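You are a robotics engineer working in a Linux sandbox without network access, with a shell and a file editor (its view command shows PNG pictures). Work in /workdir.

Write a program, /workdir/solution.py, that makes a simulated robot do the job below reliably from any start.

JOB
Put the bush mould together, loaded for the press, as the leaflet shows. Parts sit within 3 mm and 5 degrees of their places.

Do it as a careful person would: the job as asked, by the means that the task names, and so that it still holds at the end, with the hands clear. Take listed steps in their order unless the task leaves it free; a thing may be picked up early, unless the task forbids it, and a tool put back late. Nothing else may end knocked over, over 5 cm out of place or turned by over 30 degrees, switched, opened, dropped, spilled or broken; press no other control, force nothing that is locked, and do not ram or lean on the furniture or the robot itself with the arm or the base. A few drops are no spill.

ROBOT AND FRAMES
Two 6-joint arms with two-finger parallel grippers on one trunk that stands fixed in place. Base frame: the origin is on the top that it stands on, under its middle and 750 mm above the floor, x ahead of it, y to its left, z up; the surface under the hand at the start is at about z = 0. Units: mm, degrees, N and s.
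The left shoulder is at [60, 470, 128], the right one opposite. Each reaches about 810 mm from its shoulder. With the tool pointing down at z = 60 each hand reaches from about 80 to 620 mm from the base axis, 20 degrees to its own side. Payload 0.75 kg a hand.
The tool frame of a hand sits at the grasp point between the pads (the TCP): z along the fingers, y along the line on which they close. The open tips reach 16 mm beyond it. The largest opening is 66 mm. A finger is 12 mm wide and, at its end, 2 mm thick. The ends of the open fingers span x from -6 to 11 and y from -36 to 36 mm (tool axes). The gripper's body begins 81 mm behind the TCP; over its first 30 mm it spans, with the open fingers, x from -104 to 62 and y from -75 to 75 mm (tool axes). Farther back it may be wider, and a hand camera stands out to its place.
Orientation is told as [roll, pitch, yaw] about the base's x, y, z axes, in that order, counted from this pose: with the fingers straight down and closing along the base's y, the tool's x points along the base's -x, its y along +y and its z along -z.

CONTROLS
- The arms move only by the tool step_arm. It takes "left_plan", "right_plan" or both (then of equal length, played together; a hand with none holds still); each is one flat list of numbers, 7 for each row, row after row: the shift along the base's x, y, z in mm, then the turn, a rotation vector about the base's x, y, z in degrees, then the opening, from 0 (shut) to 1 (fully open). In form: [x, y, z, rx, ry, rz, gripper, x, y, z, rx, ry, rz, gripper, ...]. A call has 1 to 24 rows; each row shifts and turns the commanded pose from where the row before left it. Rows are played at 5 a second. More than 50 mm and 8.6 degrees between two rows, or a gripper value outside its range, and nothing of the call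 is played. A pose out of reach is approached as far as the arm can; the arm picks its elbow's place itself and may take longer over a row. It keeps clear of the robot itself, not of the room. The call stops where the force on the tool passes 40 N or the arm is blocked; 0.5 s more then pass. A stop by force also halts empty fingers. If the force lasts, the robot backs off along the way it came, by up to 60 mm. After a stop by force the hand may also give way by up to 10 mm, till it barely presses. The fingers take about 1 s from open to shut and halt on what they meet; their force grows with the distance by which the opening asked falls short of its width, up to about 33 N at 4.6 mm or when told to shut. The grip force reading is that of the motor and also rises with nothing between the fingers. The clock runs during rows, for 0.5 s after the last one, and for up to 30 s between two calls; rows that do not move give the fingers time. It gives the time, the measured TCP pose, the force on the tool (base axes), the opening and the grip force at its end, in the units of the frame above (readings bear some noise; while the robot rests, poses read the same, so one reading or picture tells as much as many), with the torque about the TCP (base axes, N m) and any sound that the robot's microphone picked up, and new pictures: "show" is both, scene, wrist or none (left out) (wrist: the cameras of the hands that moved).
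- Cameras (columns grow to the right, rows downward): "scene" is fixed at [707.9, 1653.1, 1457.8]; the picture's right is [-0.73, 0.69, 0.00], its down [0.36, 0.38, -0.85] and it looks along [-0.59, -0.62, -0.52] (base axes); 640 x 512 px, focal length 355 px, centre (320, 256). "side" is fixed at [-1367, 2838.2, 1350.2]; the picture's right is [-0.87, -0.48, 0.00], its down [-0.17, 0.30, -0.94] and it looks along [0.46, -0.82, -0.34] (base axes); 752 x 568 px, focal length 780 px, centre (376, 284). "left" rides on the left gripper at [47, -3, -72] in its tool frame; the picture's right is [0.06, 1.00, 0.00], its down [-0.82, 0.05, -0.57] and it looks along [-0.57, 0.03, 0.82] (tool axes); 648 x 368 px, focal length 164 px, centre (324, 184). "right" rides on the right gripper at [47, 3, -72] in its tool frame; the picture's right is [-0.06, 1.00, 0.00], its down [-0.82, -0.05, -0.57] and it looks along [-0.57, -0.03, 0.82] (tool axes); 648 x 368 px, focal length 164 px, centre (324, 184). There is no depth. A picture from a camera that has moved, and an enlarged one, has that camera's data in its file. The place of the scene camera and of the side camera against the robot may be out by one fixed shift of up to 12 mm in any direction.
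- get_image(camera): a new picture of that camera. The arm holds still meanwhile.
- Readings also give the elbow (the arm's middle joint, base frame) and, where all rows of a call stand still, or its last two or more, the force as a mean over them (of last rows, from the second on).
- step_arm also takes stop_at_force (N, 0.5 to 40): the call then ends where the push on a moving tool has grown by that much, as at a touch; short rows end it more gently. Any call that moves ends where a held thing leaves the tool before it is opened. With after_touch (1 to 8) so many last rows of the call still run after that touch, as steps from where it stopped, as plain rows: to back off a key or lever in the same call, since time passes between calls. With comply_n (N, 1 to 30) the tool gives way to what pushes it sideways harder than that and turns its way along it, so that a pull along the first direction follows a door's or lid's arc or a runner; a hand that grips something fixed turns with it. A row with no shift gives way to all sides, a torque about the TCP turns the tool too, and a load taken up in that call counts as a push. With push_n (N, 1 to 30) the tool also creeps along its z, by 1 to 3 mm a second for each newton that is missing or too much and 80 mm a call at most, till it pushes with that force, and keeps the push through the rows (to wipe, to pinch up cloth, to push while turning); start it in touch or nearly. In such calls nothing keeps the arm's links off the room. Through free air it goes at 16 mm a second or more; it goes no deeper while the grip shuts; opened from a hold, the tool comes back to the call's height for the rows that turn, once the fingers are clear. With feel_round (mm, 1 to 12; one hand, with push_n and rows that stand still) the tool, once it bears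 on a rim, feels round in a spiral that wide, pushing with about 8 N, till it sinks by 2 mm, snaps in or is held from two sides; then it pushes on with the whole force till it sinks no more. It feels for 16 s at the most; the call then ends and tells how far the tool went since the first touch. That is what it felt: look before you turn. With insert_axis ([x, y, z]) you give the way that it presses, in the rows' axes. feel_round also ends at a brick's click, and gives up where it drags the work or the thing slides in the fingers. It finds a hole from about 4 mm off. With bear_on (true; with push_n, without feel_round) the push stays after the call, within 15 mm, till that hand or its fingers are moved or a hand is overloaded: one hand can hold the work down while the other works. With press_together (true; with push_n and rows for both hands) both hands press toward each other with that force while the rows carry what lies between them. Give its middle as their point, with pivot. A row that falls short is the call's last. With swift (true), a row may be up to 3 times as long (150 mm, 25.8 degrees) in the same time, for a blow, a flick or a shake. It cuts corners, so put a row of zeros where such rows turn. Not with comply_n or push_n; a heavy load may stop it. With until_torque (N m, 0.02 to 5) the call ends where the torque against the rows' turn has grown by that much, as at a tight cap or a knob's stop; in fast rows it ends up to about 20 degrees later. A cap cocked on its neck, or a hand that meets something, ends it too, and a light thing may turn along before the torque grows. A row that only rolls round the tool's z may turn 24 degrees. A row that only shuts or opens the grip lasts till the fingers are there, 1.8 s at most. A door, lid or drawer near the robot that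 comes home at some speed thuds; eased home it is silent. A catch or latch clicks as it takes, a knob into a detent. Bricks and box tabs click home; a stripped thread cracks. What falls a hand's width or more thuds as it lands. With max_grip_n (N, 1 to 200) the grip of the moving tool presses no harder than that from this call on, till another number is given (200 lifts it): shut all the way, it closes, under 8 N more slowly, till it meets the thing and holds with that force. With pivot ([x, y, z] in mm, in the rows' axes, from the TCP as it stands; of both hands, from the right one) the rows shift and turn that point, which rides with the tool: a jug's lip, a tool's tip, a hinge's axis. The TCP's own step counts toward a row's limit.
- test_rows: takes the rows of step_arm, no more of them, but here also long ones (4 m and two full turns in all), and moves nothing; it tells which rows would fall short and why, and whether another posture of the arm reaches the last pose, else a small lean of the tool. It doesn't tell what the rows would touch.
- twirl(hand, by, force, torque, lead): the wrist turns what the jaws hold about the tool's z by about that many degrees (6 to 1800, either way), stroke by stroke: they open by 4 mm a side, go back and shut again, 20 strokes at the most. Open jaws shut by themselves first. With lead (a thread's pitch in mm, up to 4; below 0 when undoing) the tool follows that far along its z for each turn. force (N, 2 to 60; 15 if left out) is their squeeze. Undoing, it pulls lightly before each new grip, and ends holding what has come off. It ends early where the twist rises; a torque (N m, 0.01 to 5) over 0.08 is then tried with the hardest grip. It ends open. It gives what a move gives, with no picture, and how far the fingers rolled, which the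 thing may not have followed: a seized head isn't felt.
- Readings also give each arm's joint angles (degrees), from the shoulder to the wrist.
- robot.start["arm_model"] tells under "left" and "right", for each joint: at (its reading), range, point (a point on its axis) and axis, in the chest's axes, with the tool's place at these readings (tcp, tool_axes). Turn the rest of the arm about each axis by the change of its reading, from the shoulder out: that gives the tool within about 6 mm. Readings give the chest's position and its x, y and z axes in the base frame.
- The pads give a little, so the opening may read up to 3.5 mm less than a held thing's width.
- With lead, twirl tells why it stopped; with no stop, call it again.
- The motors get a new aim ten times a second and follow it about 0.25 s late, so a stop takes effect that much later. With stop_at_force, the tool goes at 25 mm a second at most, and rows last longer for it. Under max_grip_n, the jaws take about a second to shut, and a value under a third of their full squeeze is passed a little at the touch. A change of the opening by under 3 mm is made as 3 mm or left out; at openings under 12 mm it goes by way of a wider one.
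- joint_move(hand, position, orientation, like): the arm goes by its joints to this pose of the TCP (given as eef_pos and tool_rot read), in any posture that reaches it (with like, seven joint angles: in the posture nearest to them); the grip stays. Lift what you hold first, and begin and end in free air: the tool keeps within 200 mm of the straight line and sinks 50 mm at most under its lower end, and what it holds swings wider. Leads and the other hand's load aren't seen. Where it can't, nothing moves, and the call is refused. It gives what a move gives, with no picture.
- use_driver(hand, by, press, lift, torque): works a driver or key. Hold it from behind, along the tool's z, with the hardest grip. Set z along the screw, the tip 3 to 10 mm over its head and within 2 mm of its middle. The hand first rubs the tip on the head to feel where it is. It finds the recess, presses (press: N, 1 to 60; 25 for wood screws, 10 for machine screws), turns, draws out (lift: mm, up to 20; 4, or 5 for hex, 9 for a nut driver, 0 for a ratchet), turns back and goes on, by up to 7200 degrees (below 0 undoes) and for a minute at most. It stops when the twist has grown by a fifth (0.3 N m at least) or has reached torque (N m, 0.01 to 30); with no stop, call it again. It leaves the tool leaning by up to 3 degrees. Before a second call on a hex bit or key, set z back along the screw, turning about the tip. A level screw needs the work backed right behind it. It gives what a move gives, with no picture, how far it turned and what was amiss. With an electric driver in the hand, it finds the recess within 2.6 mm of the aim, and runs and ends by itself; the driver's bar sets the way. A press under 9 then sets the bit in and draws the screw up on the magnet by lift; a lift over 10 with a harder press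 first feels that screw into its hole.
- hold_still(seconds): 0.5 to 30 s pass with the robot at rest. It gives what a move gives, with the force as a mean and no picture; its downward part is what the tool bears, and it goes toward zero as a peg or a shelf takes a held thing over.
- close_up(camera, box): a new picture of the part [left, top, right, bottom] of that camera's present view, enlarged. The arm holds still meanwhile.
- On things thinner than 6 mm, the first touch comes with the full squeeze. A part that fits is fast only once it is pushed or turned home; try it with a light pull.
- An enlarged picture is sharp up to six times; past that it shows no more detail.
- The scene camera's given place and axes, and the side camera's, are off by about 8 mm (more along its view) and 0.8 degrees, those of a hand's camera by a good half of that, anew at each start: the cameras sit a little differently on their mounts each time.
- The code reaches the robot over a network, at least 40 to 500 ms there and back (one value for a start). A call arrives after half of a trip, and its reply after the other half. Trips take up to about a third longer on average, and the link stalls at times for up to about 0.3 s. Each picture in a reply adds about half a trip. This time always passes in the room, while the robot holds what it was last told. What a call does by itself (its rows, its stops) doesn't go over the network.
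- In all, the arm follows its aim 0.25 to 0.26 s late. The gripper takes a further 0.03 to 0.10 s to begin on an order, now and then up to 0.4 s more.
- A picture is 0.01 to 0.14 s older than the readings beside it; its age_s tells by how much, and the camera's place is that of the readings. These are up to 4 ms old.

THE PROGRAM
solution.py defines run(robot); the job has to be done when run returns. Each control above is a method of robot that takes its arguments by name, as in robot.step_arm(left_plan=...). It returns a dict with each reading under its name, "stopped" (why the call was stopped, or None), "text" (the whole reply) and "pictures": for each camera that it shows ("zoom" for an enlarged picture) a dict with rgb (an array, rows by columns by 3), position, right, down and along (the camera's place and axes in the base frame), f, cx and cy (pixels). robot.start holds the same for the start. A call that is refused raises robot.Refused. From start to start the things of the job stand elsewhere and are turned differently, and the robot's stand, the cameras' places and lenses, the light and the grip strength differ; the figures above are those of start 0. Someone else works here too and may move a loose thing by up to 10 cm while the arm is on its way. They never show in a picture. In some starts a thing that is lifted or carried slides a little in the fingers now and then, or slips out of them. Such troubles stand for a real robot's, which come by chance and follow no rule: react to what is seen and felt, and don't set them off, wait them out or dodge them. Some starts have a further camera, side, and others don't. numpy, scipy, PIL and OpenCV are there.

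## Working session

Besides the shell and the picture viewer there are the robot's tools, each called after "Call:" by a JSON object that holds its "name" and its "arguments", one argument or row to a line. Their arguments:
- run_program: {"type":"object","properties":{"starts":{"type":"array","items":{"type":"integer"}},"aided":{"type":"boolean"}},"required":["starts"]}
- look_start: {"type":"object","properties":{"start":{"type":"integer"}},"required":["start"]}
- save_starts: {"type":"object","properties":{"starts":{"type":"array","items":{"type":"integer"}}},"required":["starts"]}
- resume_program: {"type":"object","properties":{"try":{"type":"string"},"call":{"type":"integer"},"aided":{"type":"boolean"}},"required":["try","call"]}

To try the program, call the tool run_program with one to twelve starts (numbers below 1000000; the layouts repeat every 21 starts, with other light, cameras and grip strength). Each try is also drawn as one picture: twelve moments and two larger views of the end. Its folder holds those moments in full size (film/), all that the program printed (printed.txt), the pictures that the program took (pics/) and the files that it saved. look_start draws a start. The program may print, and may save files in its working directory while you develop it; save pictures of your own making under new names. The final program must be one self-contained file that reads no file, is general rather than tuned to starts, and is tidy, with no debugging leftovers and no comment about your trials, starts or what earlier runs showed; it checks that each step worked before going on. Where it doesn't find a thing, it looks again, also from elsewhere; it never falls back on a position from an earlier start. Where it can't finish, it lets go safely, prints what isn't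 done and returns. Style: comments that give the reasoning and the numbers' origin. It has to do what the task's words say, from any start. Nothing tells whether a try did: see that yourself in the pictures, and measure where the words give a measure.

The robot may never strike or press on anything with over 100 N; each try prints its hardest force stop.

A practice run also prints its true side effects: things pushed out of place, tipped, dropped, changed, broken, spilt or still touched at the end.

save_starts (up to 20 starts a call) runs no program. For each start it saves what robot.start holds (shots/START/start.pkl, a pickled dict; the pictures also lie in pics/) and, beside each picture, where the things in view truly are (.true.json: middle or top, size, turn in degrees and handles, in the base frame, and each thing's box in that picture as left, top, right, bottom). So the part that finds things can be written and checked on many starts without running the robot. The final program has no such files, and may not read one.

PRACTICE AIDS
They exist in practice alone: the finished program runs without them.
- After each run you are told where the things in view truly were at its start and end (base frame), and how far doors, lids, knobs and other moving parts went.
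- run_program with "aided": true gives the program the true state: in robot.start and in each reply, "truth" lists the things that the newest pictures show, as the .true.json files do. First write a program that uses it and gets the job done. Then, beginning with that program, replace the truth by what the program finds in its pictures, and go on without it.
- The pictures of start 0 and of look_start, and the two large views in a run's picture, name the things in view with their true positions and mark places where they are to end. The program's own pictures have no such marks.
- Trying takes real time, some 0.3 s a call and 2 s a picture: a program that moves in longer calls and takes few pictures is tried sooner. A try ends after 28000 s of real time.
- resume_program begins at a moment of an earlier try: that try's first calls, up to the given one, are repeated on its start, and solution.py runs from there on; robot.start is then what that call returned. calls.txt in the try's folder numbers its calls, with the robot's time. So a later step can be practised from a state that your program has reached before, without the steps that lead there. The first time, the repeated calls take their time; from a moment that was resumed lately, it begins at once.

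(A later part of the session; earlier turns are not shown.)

View /tmp/v.png

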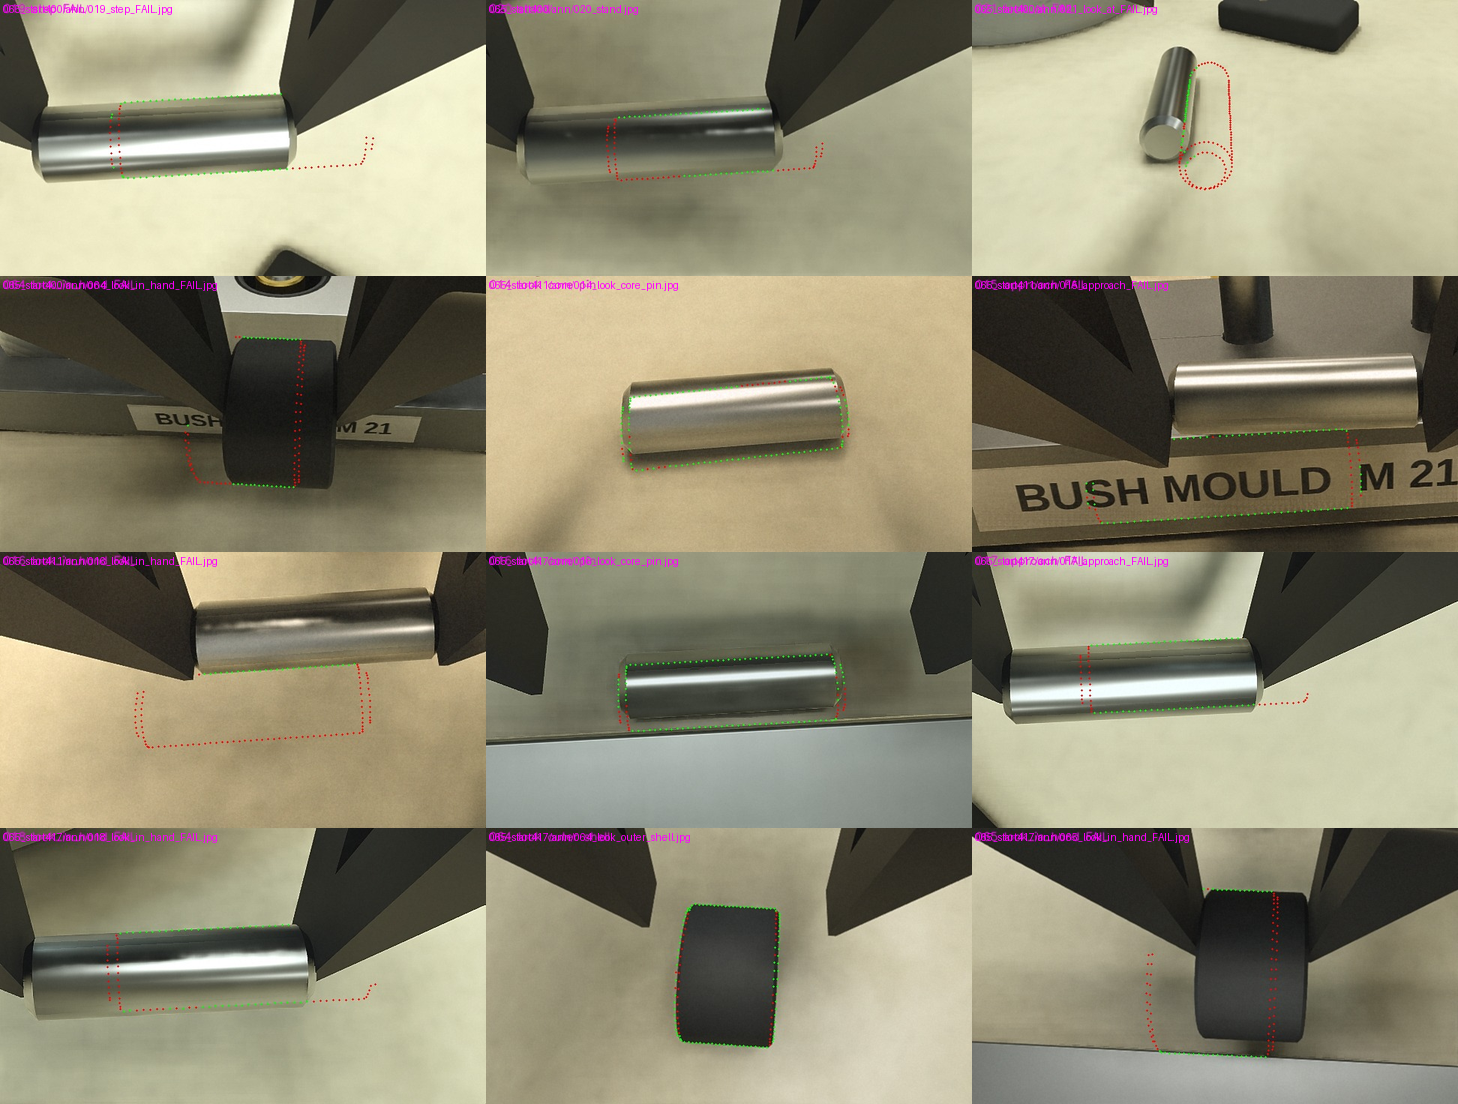

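```bash
cd /workdir; cp dev/final_060.py solution.py; diff dev/src_060/50_job.py src/50_job.py; for f in src/*.py; do cmp $f dev/src_060/$(basename $f); done; wc -l src/*.py
```

```text
39c39,44
<     return held.kind.length if abs(held.T[1, 0]) > 0.7 else held.kind.width
---
>     return (held.kind.length, held.kind.width, held.kind.height)[np.argmax(np.abs(held.T[1, :3]))]
> 
> 
> def by_its_ends(held):
>     """That grasp only serves to take a part out of a tight spot."""
>     return abs(span(held) - held.kind.width) > 1
62a68,70
>     if abs(R[:, 1] @ T[:3, 2]) > 0.7:
>         # By its ends: a thin pin may lie along a wall, so the fingertips keep 4 mm back from its axis.
>         tip = T[:3, 3] - min(depth, kind.bite - kind.width / 2) * UP - 4 * unit(R[:, 2] * (1, 1, 0))
113c121
<         if span(held) > held.kind.width + 1:    # by its ends a charge is only taken out of a tight spot
---
>         if by_its_ends(held):
135c143,144
<         lying = pose(attitude(0, wrap(np.arctan2(-z, x), np.pi)) @ held.T[:3, :3], kind.width / 2 * UP)
---
>         lean = 0 if by_its_ends(held) else wrap(np.arctan2(-z, x), np.pi)
>         lying = pose(attitude(0, lean) @ held.T[:3, :3], kind.width / 2 * UP)
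158c167,168
<         yaws = np.arange(0, 360, 15 if upright and kind.is_round else 90 if kind is CHARGE else 180) * DEG
---
>         is_short = max(kind.length, kind.height) < MAX_OPENING - 10
>         yaws = np.arange(0, 360, 15 if upright and kind.is_round else 90 if is_short else 180) * DEG
160c170,171
<         for lean in (0, 10, 20, -12, 30, -24, -34, 40, -44, 50) if upright else (45, -45, 40, -40, 50, 25, -25, 0):
---
>         for lean in ((0, 10, 20, -12, 30, -24, -34, 40, -44, 50) if upright else
>                      (45, -45, 40, -40, 50, 33, -33, 25, -25, 16, -16, 8, -8)):
177,178c188,195
<     def plan(self, place):
<         """The part to fetch for a place: straight there, or else by way of a free spot."""
---
>     def plan_moves(self, parts):
>         """Ways to move one of `parts` to a free spot: the handiest spots first, then fewer of the others."""
>         spots = self.free_spots(parts[0].kind)
>         for spot in spots[:12:2] + spots[12::6]:
>             yield easiest(self.plan_pick(body, lambda arm, held: self.plan_spot(arm, held, spot)) for body in parts)
> 
>     def plan_fetch(self, parts, place):
>         """How to bring one of `parts` to a place: straight there, or else by way of a free spot."""
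181a199,218
>         direct = easiest(self.plan_pick(body, seat) for body in parts)
>         if direct.ease <= 12:
>             for move in self.plan_moves(parts):
>                 if move.ease > direct.ease and self.plan_pick(Body(place.kind, move.then.T), seat).ease > 12:
>                     return move
>         return direct
> 
>     def plan_clearing(self, parts, place):
>         """How to move aside a loose neighbour that keeps the hand from `parts`."""
>         for other in sorted(self.loose, key=lambda body: min(norm((body.T - part.T)[:2, 3]) for part in parts))[:5]:
>             self.loose.remove(other)
>             helps = other not in parts and self.plan_fetch(parts, place)
>             self.loose.append(other)
>             for move in self.plan_moves([other]) if helps else ():
>                 if move:
>                     return move
>         return Option()
> 
>     def plan(self, place):
>         """What to pick up next for a place, and what to do with it."""
188,195c225,226
<         direct = easiest(self.plan_pick(body, seat) for body in parts)
<         if direct.ease > 12:
<             return direct
<         for spot in self.free_spots(place.kind)[:12:2]:
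<             relay = easiest(self.plan_pick(body, lambda arm, held: self.plan_spot(arm, held, spot)) for body in parts)
<             if relay.ease > direct.ease and self.plan_pick(Body(place.kind, relay.then.T), seat).ease > max(direct.ease, 12):
<                 return relay
<         if not direct:
---
>         plan = self.plan_fetch(parts, place) or self.plan_clearing(parts, place)
>         if not plan:
197c228
<         return direct
---
>         return plan
src/50_job.py dev/src_060/50_job.py differ: byte 1691, line 39
    16 src/00_head.py
   308 src/10_geom.py
    84 src/15_parts.py
   209 src/20_vision.py
   331 src/30_arm.py
    84 src/35_room.py
   266 src/40_bench.py
   681 src/50_job.py
    14 src/90_run.py
  1993 total
```

```bash
cd /workdir; cat src/50_job.py | sed -n 1,420p
```

```text
# ---------------------------------------------------------------- the job

class Place:
    """Where a part goes, in the base's frame. From `entry` mm above it something guides it."""

    def __init__(self, kind, T, entry):
        self.kind, self.T, self.entry = kind, T, entry
        self.yaws = np.arange(24) * 15 * DEG if kind.is_round else (0, np.pi)
        self.fetched = False    # whether a part has been picked up for it
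        self.body = None        # the part that was let go here


def leaflet_places():
    """The leaflet's steps 2 to 9. Each begins on the right, where fewer parts can easily be brought."""
    top = BASE.height / 2
    guide_tops, core_tops = (top - HOLE_DEPTH + pin.height for pin in (GUIDE_PIN, CORE_PIN))
    cavity_top = top + CAVITY_PLATE.height
    pot_top = cavity_top + POT_PLATE.height
    charge_top = pot_top - POT_DEPTH + CHARGE.height
    # The plunger plate's holes begin 12 mm above the plunger's face.
    steps = [(GUIDE_PIN, GUIDE_X, top - HOLE_DEPTH, top), (CORE_PIN, CORE_X, top - HOLE_DEPTH, top),
             (TUBE, CORE_X, top, core_tops), (CAVITY_PLATE, [0], top, guide_tops),
             (SHELL, CORE_X, top, cavity_top), (POT_PLATE, [0], cavity_top, guide_tops),
             (CHARGE, CHARGE_X, pot_top - POT_DEPTH, pot_top), (PLUNGER_PLATE, [0], charge_top, guide_tops - 12)]
    return [Place(kind, flat(x, 0, foot + kind.height / 2), mouth - foot) for kind, xs, foot, mouth in steps for x in xs]


def is_plate(kind):
    return kind.length > 100


def top_plate(bodies):
    return [body for body in bodies if is_plate(body.kind)][-1]


def span(held):
    """How wide a held part is between the fingers."""
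    return (held.kind.length, held.kind.width, held.kind.height)[np.argmax(np.abs(held.T[1, :3]))]


def by_its_ends(held):
    """That grasp only serves to take a part out of a tight spot."""
    return abs(span(held) - held.kind.width) > 1


def room_to_open(held):
    """An opening that leaves 5 mm on either side of a part."""
    return min(MAX_OPENING, span(held) + 10)


def upended(T, up):
    """A round part's pose with that end called its top which points along `up`."""
    return T if T[:3, 2] @ up > 0 else T @ pose(np.diag([1.0, -1, -1]))


def grasp(body, yaw, lean):
    """The tool pose that takes a body by its top, and the body's pose in that tool frame."""
    kind, T = body.kind, body.T
    corner = 6 * abs(np.sin(lean))      # a leaning fingertip's corner is that much below its middle
    if tilt_of(T) < 45 * DEG:
        T = upended(T, UP)
        R, depth = T[:3, :3] @ attitude(yaw, lean), kind.bite / 2 - corner
    else:
        R, depth = attitude(np.arctan2(T[1, 2], T[0, 2]) + yaw, lean), min(5, kind.width / 2 - 2 - corner)
        T = upended(T, -R[:, 2] * (1, 1, 0))
    tip = apply(T, (kind.height - kind.bite) / 2 * UP) + R[:, 2] * depth / np.cos(lean)
    if abs(R[:, 1] @ T[:3, 2]) > 0.7:
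        # By its ends: a thin pin may lie along a wall, so the fingertips keep 4 mm back from its axis.
        tip = T[:3, 3] - min(depth, kind.bite - kind.width / 2) * UP - 4 * unit(R[:, 2] * (1, 1, 0))
    tool = pose(R, tip - R @ TIP)
    return tool, Body(kind, inverse(tool) @ T)


class Option:
    """A way to do something, and how easy it is for the arm (see Job.ease)."""

    def __init__(self, ease=-np.inf, **what):
        self.ease = ease
        self.__dict__.update(what)

    def __bool__(self):
        return bool(self.ease > -np.inf)


def easiest(options):
    return max(options, key=lambda option: option.ease, default=Option())


HOVER = 16.0        # a held part's height over its entry while the camera looks
EASY_ENOUGH = 20.0  # of 21.3: no need to look for a better way


class Job(Bench):
    def __init__(self, robot):
        super().__init__(robot)
        self.to_do = leaflet_places()
        self.tried = []     # grasps for the present place: one that has failed is second choice

    # -- planning

    def ease(self, arm, tool, opening, rise, bodies, held=None):
        """Points for working at a pose and `rise` mm above it: up to 12 for clearance, 4.5 for
        slack in the joints and 4.8 for a bent elbow, which places the tool more precisely."""
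        q = arm.solve(tool)
        high = None if q is None else arm.solve(shifted(tool, rise * UP), q)
        if high is None:
            return -np.inf
        hand = hand_solids(tool, opening, held)
        bottom = lowest(hand)
        # What is lower than the fingertips can't be met on the way down.
        obstacles = Obstacles([solid for solid in solids_of(bodies) if highest([solid]) > bottom - 0.5])
        clear = min(obstacles.clearance(hand), lowest(hand[2:]))
        if clear < 2.5:
            return -np.inf
        return (min(clear, 12) + 0.3 * min(arm.slack(q), arm.slack(high), 15)
                + 0.12 * min(min(q[2], high[2]) / DEG - 20, 40) - (0.02 * abs(q[3]) + 0.004 * abs(q[5])) / DEG)

    def plan_seat(self, arm, held, place):
        """How to turn a held part for its place."""
        if by_its_ends(held):
            return Option()
        target = self.base @ place.T
        rim = highest(solids_of([top_plate(self.built())]))
        # What the part goes over ends up between the fingers with it.
        bodies = [body for body in self.bodies() if is_plate(body.kind) or norm((body.T - target)[:2, 3]) > 5]
        options = []
        for yaw in place.yaws:
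            seat = place.T @ flat(0, 0, 0, yaw)
            tool = self.base @ seat @ inverse(held.T)
            # It is let go that much above its place, so that the fingertips stay above the rim.
            height = max(0.0, rim + 0.8 - lowest(finger_solids(tool, room_to_open(held))))
            if height < place.entry - 2 or held.kind is CHARGE:
                rise = place.entry + HOVER + 8 - height
                ease = self.ease(arm, shifted(tool, height * UP), room_to_open(held), rise, bodies)
                options.append(Option(ease, seat=seat, height=height))
        return easiest(options)

    def plan_spot(self, arm, held, spot):
        """How to stand a held part on a free spot, or else to lay it there with room to turn it up."""
        kind, bodies, options = held.kind, self.bodies(), []
        x, _, z = FINGERS_DOWN @ held.T[:3, 2]
        lean = 0 if by_its_ends(held) else wrap(np.arctan2(-z, x), np.pi)
        lying = pose(attitude(0, lean) @ held.T[:3, :3], kind.width / 2 * UP)
        obstacles = Obstacles(solids_of(bodies))
        for rest, yaw in itertools.product([kind.rest] + [lying] * kind.is_round, np.arange(12) * 30 * DEG):
            body = Body(kind, flat(*spot, 0, yaw) @ rest)
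            if obstacles.clearance(solids_of([body])) > 20:
                tools = [body.T @ inverse(held.T)] + [grasp(body, 0, 45 * DEG)[0]] * (rest is lying)
                ease = min(self.ease(arm, tool, room_to_open(held), 50, bodies) for tool in tools)
                options.append(Option(ease - 3 * (rest is lying), T=body.T))
        return easiest(options)

    def free_spots(self, kind):
        """Places with room round them, those first that are within easy reach of both arms."""
        obstacles = Obstacles(solids_of(self.bodies()))
        disc = post((0, 1, kind.width / 2 + 10), (0, 60, kind.width / 2 + 25))
        spots = [(x, y) for x in range(130, 440, 25) for y in range(-400, 301, 25)
                 if obstacles.clearance([(disc, flat(x, y))]) > 15]
        return sorted(spots, key=lambda spot: abs(spot[1]) + 0.5 * abs(spot[0] - 170))

    def plan_pick(self, body, onward):
        """The arm and grasp for a body; `onward(arm, held)` plans what follows with it."""
        kind, options = body.kind, []
        others = [other for other in self.bodies() if other is not body]
        upright = tilt_of(body.T) < 45 * DEG
        is_short = max(kind.length, kind.height) < MAX_OPENING - 10
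        yaws = np.arange(0, 360, 15 if upright and kind.is_round else 90 if is_short else 180) * DEG
        # A lying part has to turn by a right angle: half of it before the grasp, half after.
        for lean in ((0, 10, 20, -12, 30, -24, -34, 40, -44, 50) if upright else
                     (45, -45, 40, -40, 50, 33, -33, 25, -25, 16, -16, 8, -8)):
            for arm in self.arms:
                picks = []
                for yaw in yaws:
                    tool, held = grasp(body, yaw, lean * DEG)
                    ease = self.ease(arm, tool, room_to_open(held), kind.bite + 45, others)
                    ease -= 5 * sum(norm(gap(tool, T) / np.r_[[25 * DEG] * 3, 10, 10, 10]) < 1 for T in self.tried)
                    picks.append(Option(ease, arm=arm, body=body, yaw=yaw, lean=lean * DEG, held=held))
                for pick in [easiest(picks)] if upright and kind.is_round else picks:
                    if pick:
                        pick.then = onward(arm, pick.held)
                        pick.ease = (pick.ease + pick.then.ease - 0.1 * abs(lean)) / 2
                        options.append(pick)
            if easiest(options).ease > EASY_ENOUGH - 0.1 * abs(lean) - 1:
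                break
        return easiest(options)

    def plan_moves(self, parts):
        """Ways to move one of `parts` to a free spot: the handiest spots first, then fewer of the others."""
        spots = self.free_spots(parts[0].kind)
        for spot in spots[:12:2] + spots[12::6]:
            yield easiest(self.plan_pick(body, lambda arm, held: self.plan_spot(arm, held, spot)) for body in parts)

    def plan_fetch(self, parts, place):
        """How to bring one of `parts` to a place: straight there, or else by way of a free spot."""
        def seat(arm, held):
            return self.plan_seat(arm, held, place)

        direct = easiest(self.plan_pick(body, seat) for body in parts)
        if direct.ease <= 12:
            for move in self.plan_moves(parts):
                if move.ease > direct.ease and self.plan_pick(Body(place.kind, move.then.T), seat).ease > 12:
                    return move
        return direct

    def plan_clearing(self, parts, place):
        """How to move aside a loose neighbour that keeps the hand from `parts`."""
        for other in sorted(self.loose, key=lambda body: min(norm((body.T - part.T)[:2, 3]) for part in parts))[:5]:
            self.loose.remove(other)
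            helps = other not in parts and self.plan_fetch(parts, place)
            self.loose.append(other)
            for move in self.plan_moves([other]) if helps else ():
                if move:
                    return move
        return Option()

    def plan(self, place):
        """What to pick up next for a place, and what to do with it."""
        parts = [body for body in self.loose if body.kind is place.kind]
        if not parts:
            raise Surprise("no %s is in sight" % place.kind.name)
        # One that has missed its place would be in the way of the next.
        parts = [body for body in parts if (np.abs(apply(inverse(self.base), body.T[:3, 3])[:2])
                                            < (BASE.length / 2, BASE.width / 2)).all()] or parts
        plan = self.plan_fetch(parts, place) or self.plan_clearing(parts, place)
        if not plan:
            raise Surprise("neither arm can bring the %s to its place" % place.kind.name)
        return plan

    # -- picking

    def look_at(self, arm, body):
        """Measure a loose part from close by. It may have been moved since the survey."""
        kind, others = body.kind, [other for other in self.bodies() if other is not body]
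        view = arm.picture(apply(body.T, body.shape.corners()), 18)
        spread = np.r_[0.7 * DEG, 0.7 * DEG, 10 * DEG, 10, 10, 2.5]
        starts = [shifted(body.T, (x, y, 0)) for x, y in ((0, 0), (4, 0), (-4, 0), (0, 4), (0, -4))]
        match = best(fit(body.shape, T, [view], spread, 2.5, 0.3, others, body.T) for T in starts)
        # From straight above a part may glare white; then only a very good fit counts.
        if match.merit() < (FOUND if has_colour(kind, match.T, [view], others) else 0.68):
            self.misses.append(body)
            raise Surprise("the %s isn't where it was" % kind.name)
        body.T = match.T

    def pick(self, plan):
        arm, body, kind = plan.arm, plan.body, plan.body.kind
        self.tried.append(grasp(body, plan.yaw, plan.lean)[0])
        arm.grip = room_to_open(plan.held)
        self.travel(arm, shifted(self.tried[-1], (kind.bite + 25) * UP))
        self.look_at(arm, body)
        tool = grasp(body, plan.yaw, plan.lean)[0]
        over = highest(solids_of([body])) + 3 - lowest(finger_solids(tool, 0))
        arm.approach(shifted(tool, over * UP), [TIP], 1.5)
        arm.slide(shifted(tool, 2.5 * UP), free=False)
        for limit in (14, 9, 8, 8):     # the joints' friction alone may leave the first move 10 mm short
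            miss = apply(arm.tool(), TIP) - apply(tool, TIP)
            if norm(miss) > limit:
                raise Surprise("the fingers met something on their way down to the %s" % kind.name)
            if abs(miss @ tool[:3, 1]) < 0.8 and norm(miss[:2]) < 1.5 and miss[2] < 1.2:
                break
            arm.step(tool, [TIP])
        arm.set_grip(0, rest=2, max_grip_n=15 if kind is CHARGE else 200)
        self.loose.remove(body)
        # The pads centre the part between them.
        T = inverse(arm.tool()) @ (upended(body.T, -tool[:3, 2]) if kind.is_round else body.T)
        arm.held = Body(kind, shifted(T, -apply(T, (kind.height - kind.bite) / 2 * UP) * (0, 1, 0)))
        self.check_hold(arm)

    def check_hold(self, arm):
        """The opening reads up to 3.5 mm less than a held thing's width."""
        held = arm.held
        if not -5.5 < arm.opening - span(held) < 2:
            arm.held, arm.grip = None, min(MAX_OPENING, max(arm.opening + 6, room_to_open(held)))
            raise Surprise("the fingers stand %.1f mm apart, so they don't hold the %s" % (arm.opening, held.kind.name))

    def look_in_hand(self, arm, view):
        """Measure how the held part sits. The pads leave it free to slide and turn along them.

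        Unless it has slipped, it is within a degree and a millimetre of where it was taken. Steel
        over steel shows faintly, so a pose far from there has to fit clearly better.
        """
        held, axes = arm.held, np.kron(np.eye(2), view.tool[:3, :3])
        T = view.tool @ held.T
        firm, loose = (axes @ np.diag(np.r_[np.array(turns) * DEG, shifts] ** 2) @ axes.T for turns, shifts in
                       (((0.7, 0.7, 0.7), (1, 0.5, 1.5)), ((1.5, 8, 1.5), (5, 0.8, 5))))
        match = fit(held.kind.gripped, T, [view], firm, 1, 0.2)
        starts = [T] if match.merit() > 0.68 else [
            nudge(T, np.r_[angle * DEG * view.tool[:3, 1], 0, 0, -drop])
            for drop in (0, 3, 6, 9, 13) for angle in (0, 7, -7, 15, -15)]
        slipped = best(fit(held.kind.gripped, start, [view], loose, 2.5, 0.2) for start in starts)
        if slipped.merit() > match.merit() + 0.05:
            match = slipped
        if match.merit() < 0.35:
            raise Trouble("the %s doesn't show between the fingers as it should" % held.kind.name)
        held.T = inverse(view.tool) @ match.T

    # -- placing

    def look_at_mould(self, view, members, part):
        """The base's pose as a picture of the mould's `members` has it; `part` goes on them."""
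        mould, spread = Assembly(members), np.r_[0.3 * DEG, 0.3 * DEG, 2 * DEG, 5, 5, 1.5]
        match = best(fit(mould, self.base, [view], spread, reach, 0.4, [part]) for reach in (1.5, 4))
        if match.merit() < 0.45:
            raise Surprise("the mould isn't where it was")
        base = match.T
        if norm((base - self.base)[:2, 3]) > 4:
            self.base = level(base)
        if is_plate(part.kind):
            return base
        # The plate that takes a small part has a play of its own on the guide pins.
        plate = top_plate(members)
        others = [part] + [Body(body.kind, base @ body.T) for body in members if body is not plate]
        spread = np.r_[[0.3 * DEG] * 3, 0.8, 0.8, 0.5]
        base = fit(plate.shape, base @ plate.T, [view], spread, 1.2, 0.2, others).T @ inverse(plate.T)
        if part.kind is CHARGE:
            # For the pot plate that is up to 2 mm lengthwise; a charge has room to make up half of it.
            along = base[:3, 0]
            return shifted(base, np.clip((self.base - base)[:3, 3] @ along / 2, -1.2, 1.2) * along)
        return base

    def hover(self, arm, place, plan):
        """A pose near a place from which the camera sees both the held part and the mould."""
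        kind, (along, across) = place.kind, self.base[:3, :2].T
        tool = shifted(self.base @ plan.seat @ inverse(arm.held.T), (place.entry + HOVER) * UP)
        if kind is CHARGE:
            # Only an end of the pot tells where it lies lengthwise: the one on the camera's side.
            return shifted(tool, (22 * np.sign(tool[:3, 0] @ along) - place.T[0, 3]) * along)
        if is_plate(kind):
            # A plate would hide the mould, so it hovers beside it, rather far than near.
            bodies = self.bodies()
            sides = [(abs(side), shifted(tool, side * across + 0.3 * abs(side) * UP)) for side in (130, -130, 95, -95)]
            return max(sides, key=lambda side: side[0] / 7 + self.ease(arm, side[1], arm.opening, 10, bodies, arm.held))[1]
        return tool

    def aim(self, arm, place):
        """Hover over a place and see the held part and the mould in one picture, so that what
        the arm is off by drops out. Returns the plan and the base's pose as seen."""
        kind = place.kind
        for _ in range(3):
            plan = self.plan_seat(arm, arm.held, place)
            if not plan:
                raise Trouble("the %s can't reach its place as it sits in the hand" % kind.name)
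            self.travel(arm, self.hover(arm, place, plan))
            self.check_hold(arm)
            before, part = arm.held.T, arm.tool() @ arm.held.T
            below = pose(self.base[:3, :3], part[:3, 3] - (place.entry + HOVER) * UP)
            points = np.vstack([apply(below, cuboid((-45, 45), (-30, 30), (0, 12)).corners),
                                apply(part, kind.shape.corners())])
            view = arm.picture(None if is_plate(kind) else points, 4)
            self.look_in_hand(arm, view)
            base = self.look_at_mould(view, self.mould, Body(kind, view.tool @ arm.held.T))
            if norm(gap(arm.held.T, before)[:3]) < 6 * DEG:
                return plan, base
        raise Trouble("the %s keeps turning in the fingers" % kind.name)

    def enter(self, arm, mouth, leading, within):
        """Start the held part into its place; tells whether it went in.

        With the tool at `mouth`, the part's `leading` points are level with what guides it. Each
        step strays by about 0.6 mm, so the part is only pushed while it is `within` so many mm of
        its line, and else moved across. A chamfer may need 10 N to draw it in.
        """
        arm.approach(shifted(mouth, 2.5 * UP), leading, within)
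        self.check_hold(arm)
        push = 0
        for _ in range(14):
            height = arm.tool()[2, 3] - mouth[2, 3]
            if height < -3.5 or push > 12:
                break
            if height > -1.5 and arm.off_line(mouth, leading) > within + 0.3:
                arm.step(shifted(mouth, min(height + 0.3, 2) * UP), leading, free=False)
            else:
                arm.step(shifted(mouth, (min(height, 0) - 2.5) * UP), leading, False, push)
                push += 4 * (arm.tool()[2, 3] - mouth[2, 3] > min(height, 0) - 1)
        return height < -3.5

    def lower(self, arm, goal, is_well=lambda: True):
        """Straight down to `goal`, while all is well; tells whether the tool got there, give or take 3 mm.

        The line lies halfway between where the part was seen to go and where it has been led.
        The soft joints push with about 1.5 N for each mm that the command lies beyond what the
        part meets, so 10 mm at a time stays gentle.
        """
        goal, push = shifted(goal, (arm.tool() - goal)[:3, 3] * (0.5, 0.5, 0)), 0
        height = arm.tool()[2, 3] - goal[2, 3]
        while push <= 8 and height > 1.5 and is_well():
            arm.slide(shifted(goal, max(0, height - 10) * UP), 11, False, push)
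            before, height = height, arm.tool()[2, 3] - goal[2, 3]
            push = 0 if height < before - 1.5 else push + 4
        return height < 3

    def thread(self, arm, place, seat):
        """Lower a plate along the guide pins to `seat`; tells whether it got there.

        Where one hole catches, the plate turns between the pads, and from 3.3 degrees on (1.4 mm
        of play in 24) it wedges. So it is seen before each step, and at 2 degrees its lower end
        is raised again.
        """
        def ends():
            self.check_hold(arm)
            self.look_in_hand(arm, arm.picture())
            return apply(arm.tool() @ arm.held.T, [(x, 0, 0) for x in GUIDE_X])[:, 2] - seat[2, 3]

        for _ in range(4):
            if self.lower(arm, seat @ inverse(arm.held.T), lambda: np.ptp(ends()) < 2 * DEG * np.ptp(GUIDE_X)):
                return True
            height = ends().max()
            arm.slide(shifted(seat @ inverse(arm.held.T), height * UP), 4, False)
            # It may have caught on a pin's very top, or have left the hand at too steep a lean.
            if height > place.entry - 3 or not self.plan_seat(arm, arm.held, place):
                break
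        return False

    def let_go(self, arm, in_pot=False):
        """A charge hangs free over the pot, whose walls leave the fingers 1 mm a side to open."""
        held, arm.held = arm.held, None
        if not in_pot:
            arm.relax()
        arm.set_grip(span(held) + 2.2 if in_pot else room_to_open(held), rest=2)
        arm.slide(shifted(arm.tool(), (held.kind.bite + 14) * UP), free=False)
```

```bash
cd /workdir; cat src/50_job.py | sed -n 420,700p; cat src/90_run.py
```

```text
        arm.slide(shifted(arm.tool(), (held.kind.bite + 14) * UP), free=False)

    def insert(self, arm, place):
        """Put the held part in its place."""
        kind = place.kind
        for _ in range(5):
            plan, base = self.aim(arm, place)
            seated = base @ plan.seat @ inverse(arm.held.T)
            mouth, release = (shifted(seated, height * UP) for height in (place.entry, plan.height))
            if is_plate(kind):
                arm.slide(shifted(mouth, (HOVER + 6) * UP), 16)
            ends = GUIDE_X if is_plate(kind) else (0,) if kind.is_round else (15, -15)
            leading = apply(arm.held.T, [(x, 0, -kind.height / 2) for x in ends])
            if kind is CHARGE:
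                # The pot leaves it 4 mm of play and the fingers no room: it falls the last 11 mm.
                arm.approach(shifted(release, 2.5 * UP), leading, 0.95)
                is_in = -2 < (arm.tool() - release)[2, 3] < 4.5 and arm.off_line(release, leading) < 1.3
            elif is_plate(kind):
                is_in = self.enter(arm, mouth, leading, 0.9) and self.thread(arm, place, release @ arm.held.T)
            else:
                is_in = self.enter(arm, mouth, leading, 0.6) and self.lower(arm, release)
            self.check_hold(arm)
            if is_in:
                self.put(place, plan.seat)
                return self.let_go(arm, kind is CHARGE)
            print("The %s came to rest %.0f mm above its place; aiming again." % (kind.name, (arm.tool() - seated)[2, 3]))
            arm.relax()
            arm.slide(shifted(arm.tool(), ((mouth - arm.tool())[2, 3] + HOVER + 6) * UP), 6, False)
        raise Surprise("the %s doesn't go in" % kind.name)

    def viewpoints(self, point, slant, both_ends=False):
        """Poses from which a hand's camera looks down on a point, `slant` off the vertical and
        from 200 mm; the easiest first, and the arm that is there. `both_ends` of the mould show
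        only from straight beside it."""
        # Only so far ahead of the tool's axis is there neither the picture's rim nor a finger.
        options, ahead = [], np.clip(slant, 8 * DEG, 20 * DEG)
        for arm, yaw in itertools.product(self.arms, (90, -90, 55, -55, 125, -125)):
            R = attitude(yaw_of(self.base) + yaw * DEG, slant - ahead)
            tool = pose(R, point - R @ (arm.mount[:3, 3] + 200 * np.array([-np.sin(ahead), 0, np.cos(ahead)])))
            ease = self.ease(arm, tool, MAX_OPENING, 30, self.bodies()) + 10 * (arm is self.active)
            options.append(Option(ease + 30 * (both_ends and abs(yaw) == 90), arm=arm, tool=tool))
        if not any(options):
            raise Surprise("neither camera gets a view of the mould")
        return sorted(filter(None, options), key=lambda option: -option.ease)

    def measure(self, arm, place):
        """How the part that was put in last sits, in the base's frame.

        The edges of a part that is home lie close to those of its seat and can draw a fit away,
        so a raised pose has to fit clearly better: all the more in the pot, whose walls are dark.
        """
        kind, seat, members = place.kind, place.body.T, self.mould[:-1]
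        half = np.array([max(50, kind.length / 2), 35, kind.height / 2])
        points = apply(self.base @ place.T, cuboid(*zip(-half, half)).corners)
        view = arm.picture(np.vstack([points, apply(self.base, BASE.shape.corners())]) if is_plate(kind) else points, 6)
        base = self.look_at_mould(view, members, Body(kind, self.base @ seat))
        if is_plate(kind):
            # Pins and plates can lean together, so only the base itself tells where the place is.
            spread = np.r_[0.3 * DEG, 0.3 * DEG, DEG, 5, 5, 1]
            base = fit(BASE.shape, base, [view], spread, 2, 0.25, self.built(base)[1:], level(base)).T
        others, play = self.built(base)[:-1], 0.6 if kind.is_round else 2.5
        spread = np.r_[0.4 * DEG, 0.4 * DEG, play * DEG, play, play, 0.5]
        home = best(fit(kind.shape, base @ flat(x, 0) @ seat, [view], spread, 1.5, 0.25, others)
                    for x in ((0, 2.5, -2.5) if is_plate(kind) else (0,)))
        spread = np.r_[4 * DEG, 4 * DEG, 2 * play * DEG, 2 * play, 2 * play, 8]
        raised = best(fit(kind.shape, shifted(base @ seat, height * UP), [view], spread, 2.0, 0.25, others)
                      for height in np.arange(2, place.entry + 3, 4.0))
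        match = raised if raised.merit() > home.merit() + (0.17 if kind is CHARGE else 0.05) else home
        match.T = inverse(base) @ match.T
        return match

    def measure_charges(self):
        """Where each charge in the pot lies, and the shift that would take it to its place.

        From one side the pot's dark walls can pass for a charge's edge, so it is seen from two.
        """
        members = [body for body in self.mould if body.kind is not CHARGE]
        base, views = self.base, []
        seats = [base @ body.T for body in self.mould if body.kind is CHARGE]
        pot = apply(base @ top_plate(members).T, cuboid((-65, 65), (-28, 28), (0, 10)).corners)
        for slant in (8, -8):
            option = self.viewpoints(pot.mean(0), slant * DEG)[0]
            self.travel(option.arm, option.tool)
            views.append(option.arm.picture(pot, 6))
            views[-1].align(self.look_at_mould(views[-1], members, Body(CHARGE, seats[-1])), base)
        others = [Body(body.kind, base @ body.T) for body in members]
        spread = np.r_[0.4 * DEG, 0.4 * DEG, 4 * DEG, 2.5, 2.5, 0.5]
        # The pot leaves a charge 5 mm of play lengthwise and 4 mm across.
        starts = [flat(x, y) for x in (-5, -2.5, 0, 2.5, 5) for y in (-3, 0, 3)]
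        found = [best(fit(CHARGE.shape, seat @ start, views, spread, 1.5, 0.25, others) for start in starts).T
                 for seat in seats]
        if any(abs(wrap(yaw_of(T) - yaw_of(seat))) > 5 * DEG for T, seat in zip(found, seats)):
            print("A rubber charge lies more than 5 degrees askew in the pot.")
        return [(T, (seat - T)[:3, 3] * (1, 1, 0)) for T, seat in zip(found, seats)]

    def drag(self, T, shift):
        """Shift a charge that lies at T in the pot, with the shut fingertips pressed on its top."""
        top, options = apply(T, CHARGE.height / 2 * UP), []
        for arm, yaw in itertools.product(self.arms, yaw_of(T) + np.arange(4) * 90 * DEG):
            tool = pose(attitude(yaw, 0), top - attitude(yaw, 0) @ TIP)
            options.append(Option(self.ease(arm, shifted(tool, 2 * UP), 0, 50, self.bodies()), arm=arm, tool=tool))
        if not any(options):
            return
        arm, tool = easiest(options).arm, easiest(options).tool
        arm.grip = 0
        self.travel(arm, shifted(tool, 30 * UP))
        arm.approach(shifted(tool, 4 * UP), [TIP], 1.5)
        arm.step(shifted(tool, -2 * UP), [TIP], False, 2)
        arm.haul(shift, 2.5)
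        arm.slide(shifted(arm.tool(), 25 * UP), free=False)

    def centre_charges(self):
        """Letting go of one charge can shift the other, so each time all are measured. They are
        brought to within 2 of the 3 mm allowed, since the plunger plate may still shift the pot."""
        for drags_left in reversed(range(12)):
            T, shift = max(self.measure_charges(), key=lambda found: norm(found[1]))
            if norm(shift) < 2:
                return
            if drags_left:
                self.drag(T, shift)
        print("A rubber charge still lies %.1f mm off its place." % norm(shift))

    def shove(self, plate, shift):
        """Push a plate by `shift` along its length, with the shut fingertips against its end.

        The fingers lean by more than their edge slopes, so that only the tip's corner touches,
        5.5 mm from its middle. The command leads by a mm more at a time, as in `Arm.haul`.
        """
        ahead, options = unit(shift), []
        tip = apply(plate.T, (plate.kind.height / 2 - 6) * UP) - (plate.kind.length / 2 + 5.5) * ahead
        for arm, (yaw, lean) in itertools.product(self.arms, ((0, 22), (180, -15))):
            R = attitude(np.arctan2(ahead[1], ahead[0]) + yaw * DEG, lean * DEG)
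            tool = pose(R, tip - R @ TIP)
            ease = self.ease(arm, shifted(tool, -16 * ahead), MAX_OPENING, 50, self.bodies())
            options.append(Option(ease, arm=arm, tool=tool))
        if not any(options):
            return
        arm, tool = easiest(options).arm, easiest(options).tool
        arm.grip = 0
        self.travel(arm, shifted(tool, 4 * UP - 20 * ahead))
        for distance in (12, 7, 3):
            arm.slide(shifted(tool, -distance * ahead))
        for lead in range(12):
            arm.step(shifted(tool, shift + lead * ahead), [TIP], free=False)
            if (tip + shift - apply(arm.tool(), TIP)) @ ahead < 0.5:
                break
        arm.slide(shifted(tool, -16 * ahead), free=False)
        arm.grip = MAX_OPENING

    def put(self, place, T):
        place.body = Body(place.kind, T)
        self.mould.append(place.body)

    def verify(self, place, shoves_left=4):
        """A part has to sit within 3 mm and 5 degrees; else, seen so thrice, it counts as loose again."""
        kind = place.kind
        # From aslant heights show as well as shifts; but then the pot's walls mirror a charge.
        slant = 8 if kind is CHARGE else 35 if is_plate(kind) else 45
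        for option in self.viewpoints((self.base @ place.T)[:3, 3], slant * DEG, is_plate(kind))[:3]:
            self.travel(option.arm, option.tool)
            match = self.measure(option.arm, place)
            off = gap(match.T, place.body.T)
            if match.merit() < 0.35:
                continue
            if kind is CHARGE and abs(off[5]) < 2:      # on the pot's floor no fingers get round it again
                return self.centre_charges()
            # The guide pins can lean by 3 degrees, which takes the top plate about 3 mm along. So the
            # plates are centred; the plunger only so far as it must be, since it drags the charges.
            excess = abs(off[3]) - 1.2 * (kind is PLUNGER_PLATE)
            if is_plate(kind) and abs(off[5]) < 2 and excess > 1.2 and shoves_left:
                self.shove(Body(kind, self.base @ match.T), -np.sign(off[3]) * excess * self.base[:3, 0])
                return self.verify(place, shoves_left - 1)
            # A small part is measured against the plate it sits in, which leaves less for its own share.
            if norm(off[3:]) < (3 if is_plate(kind) else 2.5) and norm(off[:2] if kind.is_round else off[:3]) < 4 * DEG:
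                return
        self.mould.remove(place.body)
        place.body = None
        if match.merit() < 0.35:
            raise Surprise("the %s doesn't show in its place" % kind.name)
        self.loose.append(Body(kind, self.base @ match.T))
        raise Trouble("the %s sits %.1f mm and %.1f degrees off its place" % (kind.name, norm(off[3:]), norm(off[:3]) / DEG))

    def stand(self, arm, plan):
        """Stand the held part on the top, as `plan_spot` planned it."""
        kind = arm.held.kind
        self.travel(arm, shifted(plan.T @ inverse(arm.held.T), 30 * UP))
        self.check_hold(arm)
        self.look_in_hand(arm, arm.picture(apply(arm.tool() @ arm.held.T, kind.shape.corners()), 15))
        tool = plan.T @ inverse(arm.held.T)
        arm.approach(shifted(tool, 3 * UP), [TIP], 3)
        arm.step(shifted(tool, -1.5 * UP), [TIP], free=False)
        self.loose.append(Body(kind, shifted(plan.T, (arm.tool() - tool)[:3, 3] * (1, 1, 0))))
        self.let_go(arm)

    def empty_hand(self, arm):
        """Stand what a hand holds on a free spot, or else lay it down there as it hangs."""
        self.check_hold(arm)
        spots = sorted(self.free_spots(arm.held.kind), key=lambda spot: norm(spot - arm.tool()[:2, 3]))
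        for spot in spots[:30:3]:
            plan = self.plan_spot(arm, arm.held, spot)
            if plan.ease > 12:
                return self.stand(arm, plan)
        for spot in spots:
            tool = pose(arm.tool()[:3, :3], (*spot, 0))
            tool = shifted(tool, -lowest(hand_solids(tool, arm.opening, arm.held)) * UP)
            if self.ease(arm, tool, room_to_open(arm.held), 50, self.bodies()) > 0:
                self.travel(arm, shifted(tool, 30 * UP))
                self.lower(arm, tool)
                self.forget()
                return self.let_go(arm)
        raise Trouble("there is no spot to put down the %s" % arm.held.kind.name)

    # -- the whole

    def bring(self, place):
        for _ in range(3):
            plan = self.plan(place)
            self.pick(plan)
            place.fetched = True
            if hasattr(plan.then, "seat"):
                return self.insert(plan.arm, place)
            self.stand(plan.arm, plan.then)
        raise Trouble("the %s doesn't get any nearer to its place" % place.kind.name)

    def fill(self, place):
        """One try at a place, from wherever the last one ended."""
        for arm in self.arms:
            if arm.held:
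                self.empty_hand(arm)
        if not (self.stock_known and (place.body or any(body.kind is place.kind for body in self.loose))):
            self.take_stock([later for later in self.to_do if not later.body])
            # Whether a part that has dropped into its place sits well, `verify` will tell.
            for body in self.loose[:]:
                if body.kind is place.kind and not place.body and norm((body.T - self.base @ place.T)[:3, 3]) < 8:
                    self.loose.remove(body)
                    self.misses.append(body)
                    self.put(place, place.T)
        if not place.body:
            self.bring(place)
        self.verify(place)

    def assemble(self):
        self.calibrate()
        while self.to_do:
            self.persist(self.fill, 14, self.to_do[0])
            self.to_do, self.tried = self.to_do[1:], []

    def persist(self, action, tries, *arguments):
        for left in reversed(range(tries)):
            try:
                return action(*arguments)
            except (Trouble, self.robot.Refused) as trouble:
                if not left:
                    raise Trouble(trouble)
                print("Trying again: %s." % trouble)
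                if isinstance(trouble, Surprise):
                    self.forget()

    def withdraw(self, arm):
        if arm.held:
            self.empty_hand(arm)
        self.park(arm)


def run(robot):
    job = Job(robot)
    try:
        job.assemble()
        print("The mould is together and loaded.")
    except Trouble as trouble:
        print("Stopping, as %s. Not in the mould: %s." % (trouble, ", ".join(place.kind.name for place in job.to_do)))
    for arm in job.arms:
        try:
            job.persist(job.withdraw, 3, arm)
        except Trouble as trouble:
            print("The %s hand isn't clear: %s." % (arm.name, trouble))
```

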